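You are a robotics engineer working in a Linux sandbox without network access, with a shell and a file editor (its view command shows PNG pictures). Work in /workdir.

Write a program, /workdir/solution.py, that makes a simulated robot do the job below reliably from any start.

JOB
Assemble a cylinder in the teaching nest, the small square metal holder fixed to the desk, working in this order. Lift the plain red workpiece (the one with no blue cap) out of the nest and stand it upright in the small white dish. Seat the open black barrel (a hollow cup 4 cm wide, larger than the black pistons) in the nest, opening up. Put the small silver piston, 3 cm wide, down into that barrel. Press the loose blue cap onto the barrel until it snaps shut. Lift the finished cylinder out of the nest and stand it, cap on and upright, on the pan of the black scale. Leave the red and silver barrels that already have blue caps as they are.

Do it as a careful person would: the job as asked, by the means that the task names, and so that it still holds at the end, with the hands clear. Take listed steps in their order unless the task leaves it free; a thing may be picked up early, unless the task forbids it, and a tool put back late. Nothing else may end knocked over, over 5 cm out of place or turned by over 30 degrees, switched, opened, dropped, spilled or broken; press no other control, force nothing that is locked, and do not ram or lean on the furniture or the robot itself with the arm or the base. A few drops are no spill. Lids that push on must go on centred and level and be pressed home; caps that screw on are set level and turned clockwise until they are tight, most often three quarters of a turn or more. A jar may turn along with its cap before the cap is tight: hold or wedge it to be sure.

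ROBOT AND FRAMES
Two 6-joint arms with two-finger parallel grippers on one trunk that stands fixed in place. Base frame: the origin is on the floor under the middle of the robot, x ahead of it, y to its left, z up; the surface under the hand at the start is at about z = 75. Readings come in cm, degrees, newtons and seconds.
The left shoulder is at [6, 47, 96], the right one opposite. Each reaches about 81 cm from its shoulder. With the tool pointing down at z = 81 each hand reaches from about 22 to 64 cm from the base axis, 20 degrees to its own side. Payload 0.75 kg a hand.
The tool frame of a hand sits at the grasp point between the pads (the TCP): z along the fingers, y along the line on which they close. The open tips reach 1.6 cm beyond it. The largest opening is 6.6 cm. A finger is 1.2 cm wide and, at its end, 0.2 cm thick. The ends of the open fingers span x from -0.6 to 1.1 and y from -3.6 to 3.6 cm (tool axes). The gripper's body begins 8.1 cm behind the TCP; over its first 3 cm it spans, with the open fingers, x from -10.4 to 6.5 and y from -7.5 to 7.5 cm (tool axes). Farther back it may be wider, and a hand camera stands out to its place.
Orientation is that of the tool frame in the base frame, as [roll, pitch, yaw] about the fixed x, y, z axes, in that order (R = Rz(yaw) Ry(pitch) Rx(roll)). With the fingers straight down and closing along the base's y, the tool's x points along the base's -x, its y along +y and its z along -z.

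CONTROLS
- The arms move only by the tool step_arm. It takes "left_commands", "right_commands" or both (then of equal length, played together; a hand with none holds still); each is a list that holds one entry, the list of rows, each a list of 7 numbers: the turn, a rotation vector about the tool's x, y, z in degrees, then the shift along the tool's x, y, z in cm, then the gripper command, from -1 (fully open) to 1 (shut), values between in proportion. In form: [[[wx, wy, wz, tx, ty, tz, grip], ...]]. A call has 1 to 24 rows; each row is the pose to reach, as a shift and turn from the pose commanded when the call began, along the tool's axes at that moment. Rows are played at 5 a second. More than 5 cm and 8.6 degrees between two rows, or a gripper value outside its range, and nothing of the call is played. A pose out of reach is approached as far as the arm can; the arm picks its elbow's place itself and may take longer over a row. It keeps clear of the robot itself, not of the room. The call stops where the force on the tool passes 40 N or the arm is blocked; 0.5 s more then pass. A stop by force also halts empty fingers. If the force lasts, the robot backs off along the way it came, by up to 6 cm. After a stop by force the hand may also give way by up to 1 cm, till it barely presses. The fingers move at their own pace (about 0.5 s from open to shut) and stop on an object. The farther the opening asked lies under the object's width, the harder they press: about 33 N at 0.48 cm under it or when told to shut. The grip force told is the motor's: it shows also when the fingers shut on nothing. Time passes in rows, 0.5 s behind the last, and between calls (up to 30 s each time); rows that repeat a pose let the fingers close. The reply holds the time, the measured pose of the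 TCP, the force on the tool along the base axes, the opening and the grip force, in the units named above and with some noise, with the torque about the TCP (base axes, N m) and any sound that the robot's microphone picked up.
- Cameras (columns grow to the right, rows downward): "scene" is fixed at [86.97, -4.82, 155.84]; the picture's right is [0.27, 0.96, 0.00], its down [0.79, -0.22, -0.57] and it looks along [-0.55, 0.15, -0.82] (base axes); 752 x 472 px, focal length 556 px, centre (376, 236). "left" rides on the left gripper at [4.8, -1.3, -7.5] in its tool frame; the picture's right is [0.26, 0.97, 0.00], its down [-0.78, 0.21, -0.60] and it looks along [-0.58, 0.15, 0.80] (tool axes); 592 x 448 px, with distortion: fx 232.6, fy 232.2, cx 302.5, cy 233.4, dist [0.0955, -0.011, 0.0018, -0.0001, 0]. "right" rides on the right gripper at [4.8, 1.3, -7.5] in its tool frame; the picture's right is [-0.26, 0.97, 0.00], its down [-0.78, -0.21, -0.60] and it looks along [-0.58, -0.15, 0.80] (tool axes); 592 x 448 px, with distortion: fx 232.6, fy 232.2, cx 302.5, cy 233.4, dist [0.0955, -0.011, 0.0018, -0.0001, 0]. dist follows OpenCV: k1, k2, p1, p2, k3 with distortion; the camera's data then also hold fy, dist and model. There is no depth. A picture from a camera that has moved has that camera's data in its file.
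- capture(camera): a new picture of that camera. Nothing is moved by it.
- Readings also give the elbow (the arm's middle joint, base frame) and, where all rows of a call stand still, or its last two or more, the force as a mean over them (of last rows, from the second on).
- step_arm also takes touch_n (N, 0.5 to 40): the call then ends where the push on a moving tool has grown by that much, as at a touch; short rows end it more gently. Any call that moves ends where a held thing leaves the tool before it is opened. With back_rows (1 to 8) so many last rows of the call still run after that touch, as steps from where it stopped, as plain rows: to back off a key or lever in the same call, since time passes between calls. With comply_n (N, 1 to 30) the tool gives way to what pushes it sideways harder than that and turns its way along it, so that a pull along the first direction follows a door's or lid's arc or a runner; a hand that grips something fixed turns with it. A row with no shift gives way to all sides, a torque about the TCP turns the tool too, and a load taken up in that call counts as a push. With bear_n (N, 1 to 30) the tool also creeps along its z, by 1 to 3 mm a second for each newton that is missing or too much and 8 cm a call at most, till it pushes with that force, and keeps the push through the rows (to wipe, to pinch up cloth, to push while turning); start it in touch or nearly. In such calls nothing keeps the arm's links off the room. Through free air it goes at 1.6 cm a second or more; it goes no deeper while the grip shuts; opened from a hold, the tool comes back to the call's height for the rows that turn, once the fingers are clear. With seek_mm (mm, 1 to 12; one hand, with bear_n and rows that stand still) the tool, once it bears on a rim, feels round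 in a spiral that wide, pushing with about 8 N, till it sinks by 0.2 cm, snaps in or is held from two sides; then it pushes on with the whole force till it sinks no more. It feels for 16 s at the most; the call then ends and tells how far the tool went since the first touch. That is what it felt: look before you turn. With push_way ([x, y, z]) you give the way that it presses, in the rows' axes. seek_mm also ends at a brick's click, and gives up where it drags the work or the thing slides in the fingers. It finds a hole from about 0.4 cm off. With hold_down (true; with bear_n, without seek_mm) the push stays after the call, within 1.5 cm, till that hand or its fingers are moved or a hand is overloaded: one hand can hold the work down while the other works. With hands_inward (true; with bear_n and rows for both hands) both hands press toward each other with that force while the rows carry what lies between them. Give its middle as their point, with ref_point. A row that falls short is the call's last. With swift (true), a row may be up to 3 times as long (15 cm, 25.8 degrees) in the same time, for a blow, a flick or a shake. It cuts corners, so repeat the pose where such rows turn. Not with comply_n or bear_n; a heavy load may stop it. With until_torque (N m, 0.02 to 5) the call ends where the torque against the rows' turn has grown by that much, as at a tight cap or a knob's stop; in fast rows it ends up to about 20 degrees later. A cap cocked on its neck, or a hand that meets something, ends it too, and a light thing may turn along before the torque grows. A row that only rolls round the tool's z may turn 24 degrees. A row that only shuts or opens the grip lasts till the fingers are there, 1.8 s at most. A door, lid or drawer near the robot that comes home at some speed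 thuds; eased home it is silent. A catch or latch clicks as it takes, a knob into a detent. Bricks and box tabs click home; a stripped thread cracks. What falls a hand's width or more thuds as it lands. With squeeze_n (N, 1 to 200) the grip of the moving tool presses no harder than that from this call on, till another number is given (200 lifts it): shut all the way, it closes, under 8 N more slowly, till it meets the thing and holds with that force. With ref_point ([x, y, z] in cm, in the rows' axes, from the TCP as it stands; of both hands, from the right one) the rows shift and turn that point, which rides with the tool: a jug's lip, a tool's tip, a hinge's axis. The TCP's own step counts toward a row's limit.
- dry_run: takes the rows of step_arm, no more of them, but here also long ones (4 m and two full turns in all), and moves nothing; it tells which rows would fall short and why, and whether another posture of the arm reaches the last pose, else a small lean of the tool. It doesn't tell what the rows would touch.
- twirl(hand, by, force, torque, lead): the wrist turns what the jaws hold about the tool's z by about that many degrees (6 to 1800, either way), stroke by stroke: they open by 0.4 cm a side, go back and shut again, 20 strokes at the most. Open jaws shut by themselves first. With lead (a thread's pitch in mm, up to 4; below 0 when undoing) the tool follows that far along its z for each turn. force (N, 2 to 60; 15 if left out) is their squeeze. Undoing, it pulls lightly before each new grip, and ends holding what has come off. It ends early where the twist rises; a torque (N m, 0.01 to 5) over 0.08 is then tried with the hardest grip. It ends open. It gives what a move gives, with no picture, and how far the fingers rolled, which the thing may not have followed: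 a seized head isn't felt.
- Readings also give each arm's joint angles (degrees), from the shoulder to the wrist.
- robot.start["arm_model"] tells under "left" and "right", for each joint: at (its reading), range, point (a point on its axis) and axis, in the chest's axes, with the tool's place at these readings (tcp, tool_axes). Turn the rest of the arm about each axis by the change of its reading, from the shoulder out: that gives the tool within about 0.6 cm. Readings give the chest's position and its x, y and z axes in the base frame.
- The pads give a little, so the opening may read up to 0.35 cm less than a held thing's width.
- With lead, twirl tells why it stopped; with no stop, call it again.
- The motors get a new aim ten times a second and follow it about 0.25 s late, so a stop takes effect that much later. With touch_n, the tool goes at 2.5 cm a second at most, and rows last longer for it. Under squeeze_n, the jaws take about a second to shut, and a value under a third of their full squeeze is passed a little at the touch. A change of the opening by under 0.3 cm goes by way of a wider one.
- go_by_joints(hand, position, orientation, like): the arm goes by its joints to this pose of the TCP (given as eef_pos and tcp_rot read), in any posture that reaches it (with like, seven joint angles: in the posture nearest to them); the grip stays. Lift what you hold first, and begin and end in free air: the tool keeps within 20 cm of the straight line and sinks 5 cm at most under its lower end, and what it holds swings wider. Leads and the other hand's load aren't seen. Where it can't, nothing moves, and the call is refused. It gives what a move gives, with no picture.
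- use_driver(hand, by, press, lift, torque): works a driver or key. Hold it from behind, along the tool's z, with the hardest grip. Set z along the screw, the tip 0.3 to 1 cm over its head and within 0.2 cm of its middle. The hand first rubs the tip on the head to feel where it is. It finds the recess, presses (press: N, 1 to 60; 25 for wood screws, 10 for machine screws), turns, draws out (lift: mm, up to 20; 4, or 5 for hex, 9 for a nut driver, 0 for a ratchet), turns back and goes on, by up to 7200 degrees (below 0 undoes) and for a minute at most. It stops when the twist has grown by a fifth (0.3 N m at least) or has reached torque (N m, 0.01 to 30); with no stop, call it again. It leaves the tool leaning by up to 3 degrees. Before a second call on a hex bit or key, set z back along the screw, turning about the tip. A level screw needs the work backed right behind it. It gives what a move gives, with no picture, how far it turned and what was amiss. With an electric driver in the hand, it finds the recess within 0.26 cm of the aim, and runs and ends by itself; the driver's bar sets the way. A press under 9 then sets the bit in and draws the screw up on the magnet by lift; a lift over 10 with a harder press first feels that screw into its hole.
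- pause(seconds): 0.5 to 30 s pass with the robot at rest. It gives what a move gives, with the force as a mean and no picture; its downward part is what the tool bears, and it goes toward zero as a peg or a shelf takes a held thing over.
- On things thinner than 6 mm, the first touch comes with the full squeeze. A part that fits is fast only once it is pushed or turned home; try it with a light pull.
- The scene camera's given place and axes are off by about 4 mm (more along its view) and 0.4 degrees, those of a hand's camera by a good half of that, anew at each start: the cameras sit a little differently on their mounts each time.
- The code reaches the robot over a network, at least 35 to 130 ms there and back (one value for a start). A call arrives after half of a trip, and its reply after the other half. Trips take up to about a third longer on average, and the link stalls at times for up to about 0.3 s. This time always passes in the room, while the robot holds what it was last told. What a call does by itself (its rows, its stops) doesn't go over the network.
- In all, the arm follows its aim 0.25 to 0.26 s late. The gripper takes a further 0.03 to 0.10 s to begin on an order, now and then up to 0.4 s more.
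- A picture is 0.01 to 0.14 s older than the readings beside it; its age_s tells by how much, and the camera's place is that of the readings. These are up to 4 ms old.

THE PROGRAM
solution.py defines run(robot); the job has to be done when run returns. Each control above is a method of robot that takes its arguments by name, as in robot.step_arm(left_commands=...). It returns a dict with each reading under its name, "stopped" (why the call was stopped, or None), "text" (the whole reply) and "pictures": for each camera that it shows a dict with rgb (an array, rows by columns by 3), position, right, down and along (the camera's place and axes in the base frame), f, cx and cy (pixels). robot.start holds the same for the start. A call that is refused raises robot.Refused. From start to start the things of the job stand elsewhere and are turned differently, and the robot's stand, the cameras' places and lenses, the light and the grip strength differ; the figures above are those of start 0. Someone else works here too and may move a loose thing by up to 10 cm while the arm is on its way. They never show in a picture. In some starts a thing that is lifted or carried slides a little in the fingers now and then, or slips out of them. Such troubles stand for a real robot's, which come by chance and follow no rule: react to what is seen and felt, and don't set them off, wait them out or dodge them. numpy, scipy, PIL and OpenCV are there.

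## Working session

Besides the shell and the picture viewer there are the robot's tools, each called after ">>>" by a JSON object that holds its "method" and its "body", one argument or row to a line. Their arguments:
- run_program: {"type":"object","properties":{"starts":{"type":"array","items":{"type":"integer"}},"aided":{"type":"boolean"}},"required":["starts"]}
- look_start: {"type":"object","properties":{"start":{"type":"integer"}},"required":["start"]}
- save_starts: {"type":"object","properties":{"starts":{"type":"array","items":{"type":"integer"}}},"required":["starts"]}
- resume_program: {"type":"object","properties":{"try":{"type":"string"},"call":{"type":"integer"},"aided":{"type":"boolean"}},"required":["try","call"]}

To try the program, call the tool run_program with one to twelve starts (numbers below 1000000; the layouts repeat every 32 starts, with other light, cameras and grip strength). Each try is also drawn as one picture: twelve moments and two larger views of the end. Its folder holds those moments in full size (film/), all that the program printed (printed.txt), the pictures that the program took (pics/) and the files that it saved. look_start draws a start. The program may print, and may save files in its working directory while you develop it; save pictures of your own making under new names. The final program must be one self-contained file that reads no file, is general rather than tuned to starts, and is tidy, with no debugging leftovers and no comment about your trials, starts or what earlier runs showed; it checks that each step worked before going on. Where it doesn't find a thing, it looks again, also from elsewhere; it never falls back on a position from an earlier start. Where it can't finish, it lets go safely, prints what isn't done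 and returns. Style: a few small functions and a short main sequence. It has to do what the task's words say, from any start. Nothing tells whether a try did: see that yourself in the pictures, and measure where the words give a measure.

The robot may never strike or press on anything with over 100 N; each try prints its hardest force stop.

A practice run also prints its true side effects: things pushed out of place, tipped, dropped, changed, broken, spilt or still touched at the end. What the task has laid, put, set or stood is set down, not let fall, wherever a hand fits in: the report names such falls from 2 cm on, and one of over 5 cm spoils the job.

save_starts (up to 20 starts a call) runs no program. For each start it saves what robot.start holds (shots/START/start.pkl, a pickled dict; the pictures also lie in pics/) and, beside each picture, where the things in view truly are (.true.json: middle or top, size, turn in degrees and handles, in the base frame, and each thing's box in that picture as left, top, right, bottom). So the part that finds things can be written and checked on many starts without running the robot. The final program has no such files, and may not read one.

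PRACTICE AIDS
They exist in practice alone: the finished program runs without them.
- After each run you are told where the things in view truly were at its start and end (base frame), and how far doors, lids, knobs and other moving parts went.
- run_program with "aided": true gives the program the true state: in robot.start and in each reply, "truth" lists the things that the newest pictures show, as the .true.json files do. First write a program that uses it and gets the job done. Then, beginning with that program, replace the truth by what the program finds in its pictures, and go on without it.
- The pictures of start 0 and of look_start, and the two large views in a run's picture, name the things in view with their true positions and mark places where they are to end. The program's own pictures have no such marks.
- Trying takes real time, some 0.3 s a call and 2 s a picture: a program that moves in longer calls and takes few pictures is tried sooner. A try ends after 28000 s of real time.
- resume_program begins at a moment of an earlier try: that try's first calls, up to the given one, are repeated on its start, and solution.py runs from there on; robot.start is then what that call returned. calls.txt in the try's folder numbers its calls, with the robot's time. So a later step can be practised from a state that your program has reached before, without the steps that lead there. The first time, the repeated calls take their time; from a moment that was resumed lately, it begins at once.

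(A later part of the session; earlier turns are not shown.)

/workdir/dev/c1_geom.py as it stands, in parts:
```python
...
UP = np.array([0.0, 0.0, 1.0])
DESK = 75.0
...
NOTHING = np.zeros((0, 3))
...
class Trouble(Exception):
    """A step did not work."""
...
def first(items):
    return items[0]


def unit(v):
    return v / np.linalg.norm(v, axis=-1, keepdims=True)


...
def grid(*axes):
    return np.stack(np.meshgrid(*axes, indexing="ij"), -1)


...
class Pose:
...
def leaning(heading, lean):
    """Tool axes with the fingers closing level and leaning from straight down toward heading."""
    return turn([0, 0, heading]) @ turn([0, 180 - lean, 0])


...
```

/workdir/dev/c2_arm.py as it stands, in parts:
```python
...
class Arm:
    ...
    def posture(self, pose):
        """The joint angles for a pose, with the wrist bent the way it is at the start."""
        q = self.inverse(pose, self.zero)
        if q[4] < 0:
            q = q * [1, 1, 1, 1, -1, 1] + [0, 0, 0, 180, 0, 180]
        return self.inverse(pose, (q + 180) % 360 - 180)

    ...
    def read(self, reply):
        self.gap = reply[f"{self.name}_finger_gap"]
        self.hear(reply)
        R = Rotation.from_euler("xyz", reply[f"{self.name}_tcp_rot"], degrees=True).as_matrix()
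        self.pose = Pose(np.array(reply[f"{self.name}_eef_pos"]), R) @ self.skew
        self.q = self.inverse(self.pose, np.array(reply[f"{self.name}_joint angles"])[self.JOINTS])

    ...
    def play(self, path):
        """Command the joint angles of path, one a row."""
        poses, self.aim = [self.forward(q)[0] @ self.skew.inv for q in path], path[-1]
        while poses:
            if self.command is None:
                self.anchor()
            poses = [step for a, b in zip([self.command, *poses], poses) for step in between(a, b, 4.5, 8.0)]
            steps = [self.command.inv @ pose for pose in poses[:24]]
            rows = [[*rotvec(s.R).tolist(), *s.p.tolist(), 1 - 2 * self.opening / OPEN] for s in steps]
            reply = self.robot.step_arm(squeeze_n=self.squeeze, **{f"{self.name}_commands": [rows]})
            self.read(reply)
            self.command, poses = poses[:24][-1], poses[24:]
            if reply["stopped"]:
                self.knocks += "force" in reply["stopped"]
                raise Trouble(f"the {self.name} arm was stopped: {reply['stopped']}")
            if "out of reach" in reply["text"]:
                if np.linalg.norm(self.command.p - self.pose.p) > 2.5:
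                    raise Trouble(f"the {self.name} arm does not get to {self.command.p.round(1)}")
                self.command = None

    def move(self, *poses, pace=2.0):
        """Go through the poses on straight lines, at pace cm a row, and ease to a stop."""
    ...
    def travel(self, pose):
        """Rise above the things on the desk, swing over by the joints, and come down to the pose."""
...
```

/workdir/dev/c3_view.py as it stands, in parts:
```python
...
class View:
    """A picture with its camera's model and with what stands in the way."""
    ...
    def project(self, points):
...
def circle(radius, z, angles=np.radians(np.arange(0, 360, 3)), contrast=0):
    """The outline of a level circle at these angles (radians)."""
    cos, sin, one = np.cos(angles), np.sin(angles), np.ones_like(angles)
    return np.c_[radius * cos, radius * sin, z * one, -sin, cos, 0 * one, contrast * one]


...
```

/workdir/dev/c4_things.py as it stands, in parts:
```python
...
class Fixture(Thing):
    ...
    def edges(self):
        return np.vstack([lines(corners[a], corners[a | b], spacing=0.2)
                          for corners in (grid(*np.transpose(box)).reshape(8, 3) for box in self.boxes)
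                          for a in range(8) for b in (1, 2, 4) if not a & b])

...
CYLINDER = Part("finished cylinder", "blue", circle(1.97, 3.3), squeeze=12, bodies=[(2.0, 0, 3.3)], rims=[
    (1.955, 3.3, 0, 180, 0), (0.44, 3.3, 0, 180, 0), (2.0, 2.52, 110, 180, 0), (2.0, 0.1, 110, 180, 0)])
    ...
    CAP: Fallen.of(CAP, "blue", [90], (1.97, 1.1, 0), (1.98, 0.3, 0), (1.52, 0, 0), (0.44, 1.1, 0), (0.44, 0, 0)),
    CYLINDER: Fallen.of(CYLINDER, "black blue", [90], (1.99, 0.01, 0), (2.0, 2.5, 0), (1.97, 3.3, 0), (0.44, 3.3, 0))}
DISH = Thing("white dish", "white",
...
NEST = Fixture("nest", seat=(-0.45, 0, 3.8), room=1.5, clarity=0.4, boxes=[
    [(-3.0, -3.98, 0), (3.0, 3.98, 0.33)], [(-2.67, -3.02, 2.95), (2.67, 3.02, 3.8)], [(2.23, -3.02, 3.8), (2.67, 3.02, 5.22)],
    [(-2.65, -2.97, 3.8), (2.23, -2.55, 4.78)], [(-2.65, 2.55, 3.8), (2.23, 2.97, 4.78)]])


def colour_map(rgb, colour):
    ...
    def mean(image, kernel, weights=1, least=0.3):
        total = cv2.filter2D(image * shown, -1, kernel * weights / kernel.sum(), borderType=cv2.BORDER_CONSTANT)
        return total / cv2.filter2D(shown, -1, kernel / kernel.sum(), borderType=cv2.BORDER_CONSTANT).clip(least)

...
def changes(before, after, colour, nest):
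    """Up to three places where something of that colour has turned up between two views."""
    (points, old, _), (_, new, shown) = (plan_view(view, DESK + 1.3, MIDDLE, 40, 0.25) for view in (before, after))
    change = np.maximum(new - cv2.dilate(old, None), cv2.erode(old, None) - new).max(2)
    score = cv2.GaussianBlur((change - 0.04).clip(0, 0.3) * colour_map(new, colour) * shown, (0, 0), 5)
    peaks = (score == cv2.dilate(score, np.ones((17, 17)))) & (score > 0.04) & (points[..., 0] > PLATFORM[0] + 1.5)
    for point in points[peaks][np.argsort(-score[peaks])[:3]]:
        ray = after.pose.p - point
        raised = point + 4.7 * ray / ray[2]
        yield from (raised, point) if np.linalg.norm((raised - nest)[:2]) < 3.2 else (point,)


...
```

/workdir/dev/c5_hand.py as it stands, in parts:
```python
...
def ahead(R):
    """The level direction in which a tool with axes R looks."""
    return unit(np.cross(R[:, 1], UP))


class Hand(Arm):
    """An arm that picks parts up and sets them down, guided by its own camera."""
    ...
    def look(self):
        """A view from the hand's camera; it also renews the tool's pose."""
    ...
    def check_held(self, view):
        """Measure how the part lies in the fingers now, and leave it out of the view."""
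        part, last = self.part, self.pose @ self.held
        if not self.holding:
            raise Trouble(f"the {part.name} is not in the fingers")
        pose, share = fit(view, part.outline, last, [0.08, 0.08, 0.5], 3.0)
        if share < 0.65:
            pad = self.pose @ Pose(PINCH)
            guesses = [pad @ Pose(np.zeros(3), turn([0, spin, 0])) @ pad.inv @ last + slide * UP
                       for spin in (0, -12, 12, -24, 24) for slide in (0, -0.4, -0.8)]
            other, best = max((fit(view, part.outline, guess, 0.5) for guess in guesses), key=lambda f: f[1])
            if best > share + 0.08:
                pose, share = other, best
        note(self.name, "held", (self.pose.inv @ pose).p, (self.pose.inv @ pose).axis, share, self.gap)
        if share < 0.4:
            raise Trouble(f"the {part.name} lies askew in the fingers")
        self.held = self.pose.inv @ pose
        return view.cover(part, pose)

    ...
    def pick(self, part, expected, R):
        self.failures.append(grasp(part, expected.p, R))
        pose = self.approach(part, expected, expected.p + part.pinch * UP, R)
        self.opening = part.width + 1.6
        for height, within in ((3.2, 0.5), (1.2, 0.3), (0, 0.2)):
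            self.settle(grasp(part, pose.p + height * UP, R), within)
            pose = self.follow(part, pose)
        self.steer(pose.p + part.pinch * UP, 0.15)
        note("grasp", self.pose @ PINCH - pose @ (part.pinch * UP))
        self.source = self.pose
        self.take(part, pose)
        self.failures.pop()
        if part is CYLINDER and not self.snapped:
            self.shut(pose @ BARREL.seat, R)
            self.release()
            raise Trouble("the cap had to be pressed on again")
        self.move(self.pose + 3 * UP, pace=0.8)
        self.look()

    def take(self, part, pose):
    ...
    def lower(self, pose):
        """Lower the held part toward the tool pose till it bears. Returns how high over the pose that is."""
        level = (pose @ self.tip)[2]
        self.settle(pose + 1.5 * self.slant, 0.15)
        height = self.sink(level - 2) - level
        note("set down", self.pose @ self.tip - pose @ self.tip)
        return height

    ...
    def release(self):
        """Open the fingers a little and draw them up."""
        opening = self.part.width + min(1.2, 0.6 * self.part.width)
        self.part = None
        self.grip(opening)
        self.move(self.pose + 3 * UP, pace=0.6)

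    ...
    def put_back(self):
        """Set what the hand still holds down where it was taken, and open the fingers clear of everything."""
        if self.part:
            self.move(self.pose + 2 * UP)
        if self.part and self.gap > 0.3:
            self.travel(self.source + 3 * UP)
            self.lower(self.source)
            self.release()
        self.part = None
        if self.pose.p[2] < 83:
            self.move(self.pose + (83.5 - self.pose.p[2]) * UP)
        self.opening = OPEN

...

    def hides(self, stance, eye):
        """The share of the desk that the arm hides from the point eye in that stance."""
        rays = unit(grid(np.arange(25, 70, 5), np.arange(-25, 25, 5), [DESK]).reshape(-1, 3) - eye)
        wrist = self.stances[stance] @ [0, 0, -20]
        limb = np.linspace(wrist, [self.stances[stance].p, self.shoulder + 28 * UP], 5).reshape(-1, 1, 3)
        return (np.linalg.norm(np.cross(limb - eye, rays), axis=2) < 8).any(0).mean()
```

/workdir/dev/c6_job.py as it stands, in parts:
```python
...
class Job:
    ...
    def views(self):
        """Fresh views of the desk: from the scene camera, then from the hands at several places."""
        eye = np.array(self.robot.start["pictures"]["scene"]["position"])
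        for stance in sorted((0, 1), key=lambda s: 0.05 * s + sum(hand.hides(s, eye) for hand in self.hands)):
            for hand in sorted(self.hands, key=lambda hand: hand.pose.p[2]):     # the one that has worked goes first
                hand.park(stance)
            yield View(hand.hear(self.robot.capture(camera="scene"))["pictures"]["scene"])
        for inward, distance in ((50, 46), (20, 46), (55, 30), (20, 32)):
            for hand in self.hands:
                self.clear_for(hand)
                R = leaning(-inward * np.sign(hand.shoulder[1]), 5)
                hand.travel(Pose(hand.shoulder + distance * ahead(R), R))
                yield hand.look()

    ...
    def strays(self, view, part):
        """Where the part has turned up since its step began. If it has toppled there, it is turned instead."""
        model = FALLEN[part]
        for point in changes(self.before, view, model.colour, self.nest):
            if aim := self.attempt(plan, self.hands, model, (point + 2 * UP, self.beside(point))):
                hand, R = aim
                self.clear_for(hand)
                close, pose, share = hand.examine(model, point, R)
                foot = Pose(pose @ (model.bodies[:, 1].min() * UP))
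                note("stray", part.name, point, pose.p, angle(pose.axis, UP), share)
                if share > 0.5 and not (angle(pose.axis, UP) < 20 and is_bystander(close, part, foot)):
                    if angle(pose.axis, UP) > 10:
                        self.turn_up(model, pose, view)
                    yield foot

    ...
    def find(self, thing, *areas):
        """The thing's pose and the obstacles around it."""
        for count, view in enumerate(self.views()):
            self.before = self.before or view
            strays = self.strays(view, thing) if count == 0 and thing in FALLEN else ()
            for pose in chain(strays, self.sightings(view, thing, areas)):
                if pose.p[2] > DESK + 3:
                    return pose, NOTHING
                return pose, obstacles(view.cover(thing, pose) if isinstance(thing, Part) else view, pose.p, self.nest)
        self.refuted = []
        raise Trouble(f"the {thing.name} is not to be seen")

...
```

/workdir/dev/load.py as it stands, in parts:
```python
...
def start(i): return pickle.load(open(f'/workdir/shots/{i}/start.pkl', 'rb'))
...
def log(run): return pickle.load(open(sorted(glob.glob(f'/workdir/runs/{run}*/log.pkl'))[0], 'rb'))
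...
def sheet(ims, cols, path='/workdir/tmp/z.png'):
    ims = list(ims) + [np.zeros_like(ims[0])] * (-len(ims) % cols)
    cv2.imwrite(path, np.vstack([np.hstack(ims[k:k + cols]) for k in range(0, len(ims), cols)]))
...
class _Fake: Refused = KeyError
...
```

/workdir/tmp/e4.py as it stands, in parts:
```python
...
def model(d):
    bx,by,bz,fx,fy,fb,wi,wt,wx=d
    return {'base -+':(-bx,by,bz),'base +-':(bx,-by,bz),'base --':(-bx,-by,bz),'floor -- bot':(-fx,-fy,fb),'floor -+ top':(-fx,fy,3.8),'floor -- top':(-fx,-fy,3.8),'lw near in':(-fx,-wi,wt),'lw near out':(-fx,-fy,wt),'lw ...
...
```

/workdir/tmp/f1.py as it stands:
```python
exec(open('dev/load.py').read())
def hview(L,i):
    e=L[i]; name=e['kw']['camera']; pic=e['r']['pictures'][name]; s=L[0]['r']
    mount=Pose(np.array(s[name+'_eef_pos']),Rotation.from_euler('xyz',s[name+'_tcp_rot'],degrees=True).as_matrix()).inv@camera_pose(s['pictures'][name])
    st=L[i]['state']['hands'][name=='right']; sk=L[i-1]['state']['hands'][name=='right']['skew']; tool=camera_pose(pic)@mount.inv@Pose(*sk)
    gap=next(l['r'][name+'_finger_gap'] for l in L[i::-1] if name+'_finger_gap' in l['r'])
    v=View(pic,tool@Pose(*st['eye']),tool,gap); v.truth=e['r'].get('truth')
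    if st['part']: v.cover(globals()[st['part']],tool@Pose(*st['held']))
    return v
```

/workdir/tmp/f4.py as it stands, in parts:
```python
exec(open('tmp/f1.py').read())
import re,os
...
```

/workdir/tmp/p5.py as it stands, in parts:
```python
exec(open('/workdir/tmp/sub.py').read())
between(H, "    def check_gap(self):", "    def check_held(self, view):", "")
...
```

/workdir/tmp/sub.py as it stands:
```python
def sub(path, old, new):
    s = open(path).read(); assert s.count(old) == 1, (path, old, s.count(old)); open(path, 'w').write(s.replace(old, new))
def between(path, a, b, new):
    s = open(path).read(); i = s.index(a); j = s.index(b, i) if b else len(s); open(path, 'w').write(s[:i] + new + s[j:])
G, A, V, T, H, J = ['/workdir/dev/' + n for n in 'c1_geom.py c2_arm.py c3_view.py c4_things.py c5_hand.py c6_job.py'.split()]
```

```bash
cd /workdir && python3 - <<'E'
exec(open('tmp/sub.py').read())
sub(A,'''            if reply["stopped"]:
                self.knocks += "force" in reply["stopped"]
''','''            if reply["stopped"]:
                self.command, self.knocks = None, self.knocks + ("force" in reply["stopped"])
''')
sub(T,'''    [(-2.65, -2.97, 3.8), (2.23, -2.55, 4.78)], [(-2.65, 2.55, 3.8), (2.23, 2.97, 4.78)]])
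''','''    [(-2.65, -2.97, 3.8), (2.23, -2.55, 4.78)], [(-2.65, 2.55, 3.8), (2.23, 2.97, 4.78)]])
HIGH_WALL = NEST.edges[NEST.edges[:, 2] > 5, :3] - NEST.seat        # the fingertips reach below its top
''')
sub(T,'''"""Up to three places where something of that colour has turned up between two views."""''','''"""Places where something of that colour has turned up between two views, the plainest first."""''')
sub(T,"np.argsort(-score[peaks])[:3]]","np.argsort(-score[peaks])]")
sub(J,"return pose, NOTHING\n                return","return pose, pose @ HIGH_WALL\n                return")
sub(J,'''        for point in changes(self.before, view, model.colour, self.nest):
''','''        points = [point for point in changes(self.before, view, model.colour, self.nest)
                  if not any(hand.hides(hand.pose, view.pose.p, point) for hand in self.hands)]
        for point in points[:4]:
''')
between(J,'        eye = np.array(self.robot.start','            for hand in sorted(self.hands','''        eye = np.array(self.robot.start["pictures"]["scene"]["position"])
        desk = grid(np.arange(25, 70, 5), np.arange(-25, 25, 5), [DESK]).reshape(-1, 3)
        hidden = [sum(hand.hides(hand.stances[stance], eye, desk).mean() for hand in self.hands) for stance in (0, 1)]
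        for stance in (0, 1) if hidden[0] < hidden[1] + 0.05 else (1, 0):
''')
between(H,'    def hides(self',None,'''    def hides(self, tool, eye, points):
        """Which points the arm may hide from the point eye, with its tool in that pose."""
        limb = np.linspace(tool @ [0, 0, -20], [tool @ [0, 0, -6], self.shoulder + 28 * UP], 5).reshape(-1, 1, 3)
        return (np.linalg.norm(np.cross(limb - eye, unit(points - eye)), axis=2) < 10).any(0)
''')
sub(H,'''for slide in (0, -0.4, -0.8)]''','''for slide in np.arange(0, -2.1, -0.4)]''')
sub(H,'''        self.source = self.pose
''','''        self.source = Pose(pose.p, self.pose.R)
''')
sub(H,'''        self.move(self.pose + 3 * UP, pace=0.8)
        self.look()
''','''        gripped = self.held.p
        self.move(self.pose + 3 * UP, pace=0.8)
        self.look()
        if np.linalg.norm(self.held.p - gripped) > 0.65:
            raise Trouble(f"the {part.name} has slid in the fingers")
''')
sub(H,'''            self.travel(self.source + 3 * UP)
            self.lower(self.source)
            self.release()
''','''            pose = self.source @ Pose(-self.held.p)
            self.travel(pose + 3 * UP)
            try:
                self.lower(pose)
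            finally:
                self.release()
''')
E
cat > tmp/k4.py <<'E'
exec(open('tmp/f1.py').read())
L=log('032_start98'); r=_Fake(); r.start=L[0]['r']; hs=[Hand(r,n,[]) for n in ('left','right')]
sc=[i for i,e in enumerate(L) if e['call']=='capture' and e['kw']['camera']=='scene']; print(sc)
V=lambda i:View(L[i]['r']['pictures']['scene'])
eye=V(sc[0]).pose.p; print(eye)
desk = grid(np.arange(25, 70, 5), np.arange(-25, 25, 5), [DESK]).reshape(-1, 3)
print([sum(h.hides(h.stances[s],eye,desk).mean() for h in hs) for s in (0,1)])
for j in (163,196):
    for p in changes(V(157),V(j),'black blue',np.array([48.5,-6.5,78.8])): print(j,p,[h.hides(h.stances[1],eye,p) for h in hs])
v=hview(L,218); st=L[217]['state']['hands'][0]; h=hs[0]; h.pose=v.tool; h.part=CYLINDER; h.held=Pose(*st['held']); h.gap=3.8; print(h.held.p)
v=View(v.picture,v.pose,v.tool,3.8)
def note(*a): print(*a)
h.check_held(v)
im=V(157).picture['rgb'][:,:,::-1].copy(); v=V(157); P=grid(np.arange(15,80,1.),np.arange(-40,40,1.),[76.3]).reshape(-1,3)
for q in v.project(P[hs[0].hides(hs[0].stances[1],eye,P)|hs[1].hides(hs[1].stances[1],eye,P)]): cv2.circle(im,tuple(q.astype(int)),1,(0,255,0),-1)
im2=V(160).picture['rgb'][:,:,::-1].copy()
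for q in v.project(P[hs[0].hides(hs[0].stances[0],eye,P)|hs[1].hides(hs[1].stances[0],eye,P)]): cv2.circle(im2,tuple(q.astype(int)),1,(0,255,0),-1)
sheet([im,im2],2)
E
python3 tmp/k4.py
```

```text
[1, 2, 3, 42, 76, 116, 157, 160, 163, 196]
[ 38.94 -74.09 137.1 ]
[np.float64(0.5444444444444444), np.float64(0.4222222222222222)]
163 [34.5 12.5 76.3] [array([False]), array([ True])]
163 [35.25 17.   76.3 ] [array([False]), array([ True])]
163 [41.   5.  76.3] [array([False]), array([ True])]
163 [30.5  37.75 76.3 ] [array([False]), array([ True])]
163 [43.5  25.75 76.3 ] [array([False]), array([ True])]
163 [25.25 37.75 76.3 ] [array([False]), array([ True])]
196 [34.75 12.75 76.3 ] [array([False]), array([ True])]
196 [30.25 37.75 76.3 ] [array([False]), array([ True])]
196 [25.5  37.75 76.3 ] [array([False]), array([ True])]
196 [41.25  5.25 76.3 ] [array([False]), array([ True])]
[1.56 0.   2.55]
left held [2.86 0.03 3.98] [-0.64 -0.01 -0.77] 0.8438320944478779 3.8
```

View /workdir/tmp/z.png

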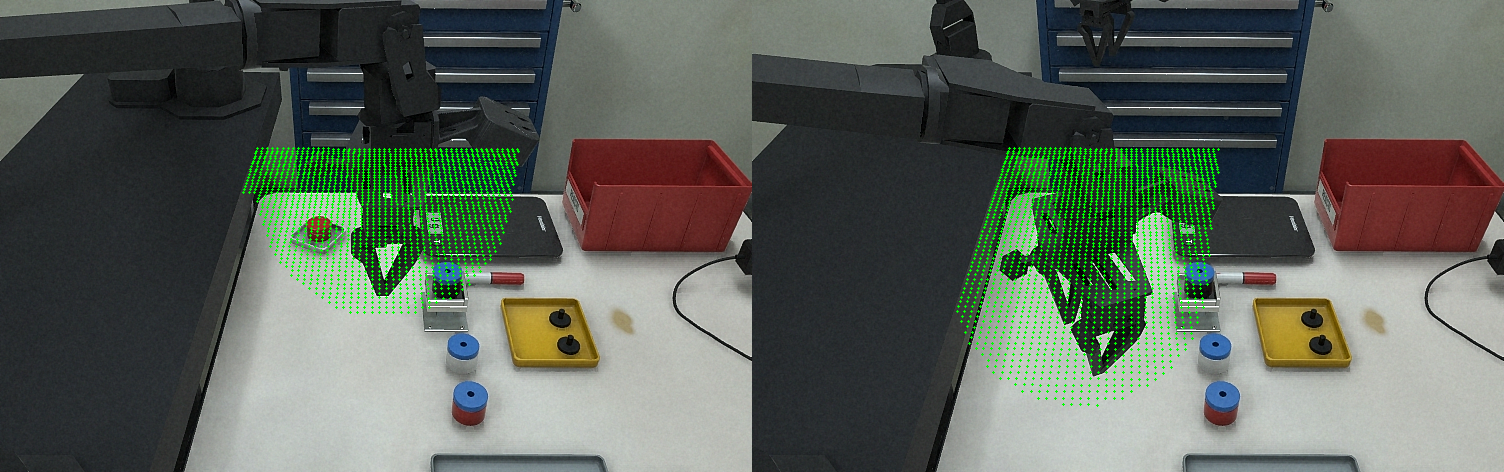

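```bash
cd /workdir && cat > tmp/k5.py <<'E'
exec(open('dev/load.py').read())
import os
S={}
if os.path.exists('tmp/eyes.pkl'): S=pickle.load(open('tmp/eyes.pkl','rb'))
else:
  for d in sorted(glob.glob('runs/0*_start*')):
    n=int(d.split('start')[-1]); f=glob.glob(d+'/pics/*scene.json')
    if f and n not in S: S[n]=np.array(json.load(open(sorted(f)[0]))['position'])
  for i in range(20): S[i]=np.array(start(i)['pictures']['scene']['position'])
  pickle.dump(S,open('tmp/eyes.pkl','wb'))
E=np.array(list(S.values())); az=np.degrees(np.arctan2(E[:,1]+2,E[:,0]-48)); print(len(E),np.sort(az).round())
r=_Fake(); r.start=start(0); hs=[Hand(r,n,[]) for n in ('left','right')]
desk=grid(np.arange(22,70,3),np.arange(-25,28,3),[DESK]).reshape(-1,3)
def hides(h,tool,eye):
    limb=np.linspace(tool@[0,0,-20],[tool.p,h.shoulder+28*UP],5).reshape(-1,1,3)
    return (np.linalg.norm(np.cross(limb-eye,unit(desk-eye)),axis=2)<8).any(0).mean()
def st(h,dist,inward,z):
    R=leaning(-inward*np.sign(h.shoulder[1]),0); return Pose(h.shoulder+dist*ahead(R)+(z-96)*UP,R)
C=dict(A=(31.8,24,98),B=(43,51,102),C=(36,60,100),D=(34,66,98),E=(30,60,98),F=(36,60,106),G=(30,45,98))
T={k:np.array([[hides(h,st(h,*v),e) for h in hs] for e in E]) for k,v in C.items()}
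for k in C:
    m=np.minimum(T['A'],T[k]).sum(1); j=np.minimum(T['A'].sum(1),T[k].sum(1))
    print(k,st(hs[0],*C[k]).p,hs[0].posture(st(hs[0],*C[k])).round(),'alone',T[k].sum(1).mean().round(3),'with A per hand',m.mean().round(3),np.sort(m)[-6:],'joint',j.mean().round(3),np.sort(j)[-6:])
E
python3 tmp/k5.py
```

```text
65 [-147.  -97.  -74.  -69.  -64.  -63.  -62.  -58.  -57.  -56.  -53.  -50.  -48.  -40.  -34.  -32.  -18.  -15.  -12.  -10.   -8.   -8.   -7.   -4.   -4.   -2.   -1.    7.    7.    9.    9.   11.   12.
   16.   19.   20.   23.   30.   35.   36.   36.   37.   44.   50.   51.   54.   55.   56.   56.   56.   58.   58.   59.   63.   64.   65.   65.   66.   71.   71.   73.   74.   83.   85.  110.]
A [35.07 34.06 98.01] [ 24.  -6. 112.  -0.  74.  -0.] alone 0.04 with A per hand 0.04 [0.08 0.08 0.1  0.26 0.51 0.89] joint 0.04 [0.08 0.08 0.1  0.26 0.51 0.89]
B [ 33.08  13.58 102.01] [51. 14. 79. -0. 87. -0.] alone 0.027 with A per hand 0.015 [0.06 0.07 0.09 0.1  0.12 0.23] joint 0.015 [0.06 0.07 0.09 0.1  0.12 0.23]
C [ 24.02  15.82 100.01] [ 60.   1. 100.  -0.  79.  -0.] alone 0.015 with A per hand 0.005 [0.   0.   0.02 0.05 0.07 0.17] joint 0.005 [0.   0.   0.02 0.05 0.07 0.17]
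D [19.85 15.94 98.01] [ 66.  -2. 107.  -0.  74.  -0.] alone 0.015 with A per hand 0.003 [0.   0.   0.   0.   0.07 0.1 ] joint 0.003 [0.   0.   0.   0.   0.07 0.1 ]
E [21.02 21.02 98.01] [ 60.  -9. 115.  -0.  73.  -0.] alone 0.013 with A per hand 0.004 [0.   0.   0.   0.02 0.07 0.16] joint 0.004 [0.   0.   0.   0.02 0.07 0.16]
F [ 24.02  15.82 106.01] [60.  0. 90. -0. 90. -0.] alone 0.012 with A per hand 0.003 [0.   0.   0.   0.01 0.07 0.12] joint 0.003 [0.   0.   0.   0.01 0.07 0.12]
G [27.23 25.79 98.01] [ 45.  -9. 115.  -0.  73.  -0.] alone 0.017 with A per hand 0.012 [0.01 0.04 0.06 0.07 0.18 0.42] joint 0.012 [0.01 0.04 0.06 0.07 0.18 0.42]
```

```bash
cd /workdir && sed -i 's/^C=dict.*/C=dict(A=(31.8,24,98),F=(36,60,106),H=(33,55,106),I=(31,58,106),J=(32,60,108))/' tmp/k5.py && python3 tmp/k5.py | tail -5; python3 - <<'E'
exec(open('dev/load.py').read())
for i in range(20):
    s=start(i); print(i,s['left_eef_pos'],s['left_tcp_rot'][2],s['right_eef_pos'],s['right_tcp_rot'][2],end=' | ' if i%2==0 else '\n')
E
```

```text
A [35.07 34.06 98.01] [ 24.  -6. 112.  -0.  74.  -0.] alone 0.04 with A per hand 0.04 [0.08 0.08 0.1  0.26 0.51 0.89] joint 0.04 [0.08 0.08 0.1  0.26 0.51 0.89]
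F [ 24.02  15.82 106.01] [60.  0. 90. -0. 90. -0.] alone 0.012 with A per hand 0.003 [0.   0.   0.   0.01 0.07 0.12] joint 0.003 [0.   0.   0.   0.01 0.07 0.12]
H [ 24.95  19.97 106.01] [55. -6. 96. -0. 89. -0.] alone 0.012 with A per hand 0.005 [0.   0.   0.01 0.03 0.07 0.19] joint 0.005 [0.   0.   0.01 0.03 0.07 0.19]
I [ 22.45  20.71 106.01] [ 58.  -9. 100.  -0.  89.  -0.] alone 0.012 with A per hand 0.003 [0.   0.   0.   0.01 0.07 0.15] joint 0.003 [0.   0.   0.   0.01 0.07 0.15]
J [ 22.02  19.29 108.01] [60. -7. 95. -0. 93. -0.] alone 0.012 with A per hand 0.003 [0.   0.   0.   0.   0.07 0.1 ] joint 0.003 [0.   0.   0.   0.   0.07 0.1 ]
0 [32.73, 13.53, 100.98] 179.9 [32.74, -13.44, 104.62] -179.9 | 1 [27.94, 8.0, 108.76] 179.9 [42.47, -31.69, 105.49] 180.0
2 [34.56, 7.46, 103.61] 179.9 [36.29, -20.75, 103.54] 180.0 | 3 [33.99, 10.1, 102.63] 179.9 [30.84, -17.43, 107.69] -179.9
4 [31.34, 16.56, 105.56] -180.0 [28.26, -6.56, 106.66] -179.9 | 5 [32.84, 13.23, 101.62] 179.9 [38.79, -26.78, 98.72] -179.9
6 [28.34, 6.29, 105.76] 179.9 [30.86, -17.45, 108.92] 180.0 | 7 [32.72, 13.57, 101.45] 179.9 [37.16, -19.11, 102.57] -179.8
8 [33.68, 10.98, 100.68] 179.9 [39.41, -27.7, 104.25] -180.0 | 9 [34.14, 9.59, 104.52] 179.9 [30.91, -17.29, 106.74] 180.0
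10 [32.73, 13.46, 98.66] 179.9 [40.84, -21.32, 100.56] -179.9 | 11 [32.7, 13.6, 99.49] 179.9 [26.43, -11.91, 107.41] 180.0
12 [34.09, 9.39, 99.65] 179.9 [42.72, -29.83, 104.58] -179.9 | 13 [34.14, 9.45, 98.92] 179.9 [37.67, -18.18, 99.31] -179.9
14 [33.48, 11.64, 103.39] -180.0 [31.0, -17.22, 108.59] -179.9 | 15 [26.62, 11.42, 107.84] 179.9 [30.93, -17.25, 107.48] -180.0
16 [40.15, 11.52, 96.3] 179.9 [31.44, -16.38, 105.77] -179.9 | 17 [28.25, 6.62, 108.47] -180.0 [34.86, -23.19, 106.2] -180.0
18 [33.13, 12.48, 98.57] 179.9 [32.96, -12.87, 101.05] 180.0 | 19 [32.57, 13.88, 102.96] 179.9 [32.72, -13.5, 101.29] 180.0
```

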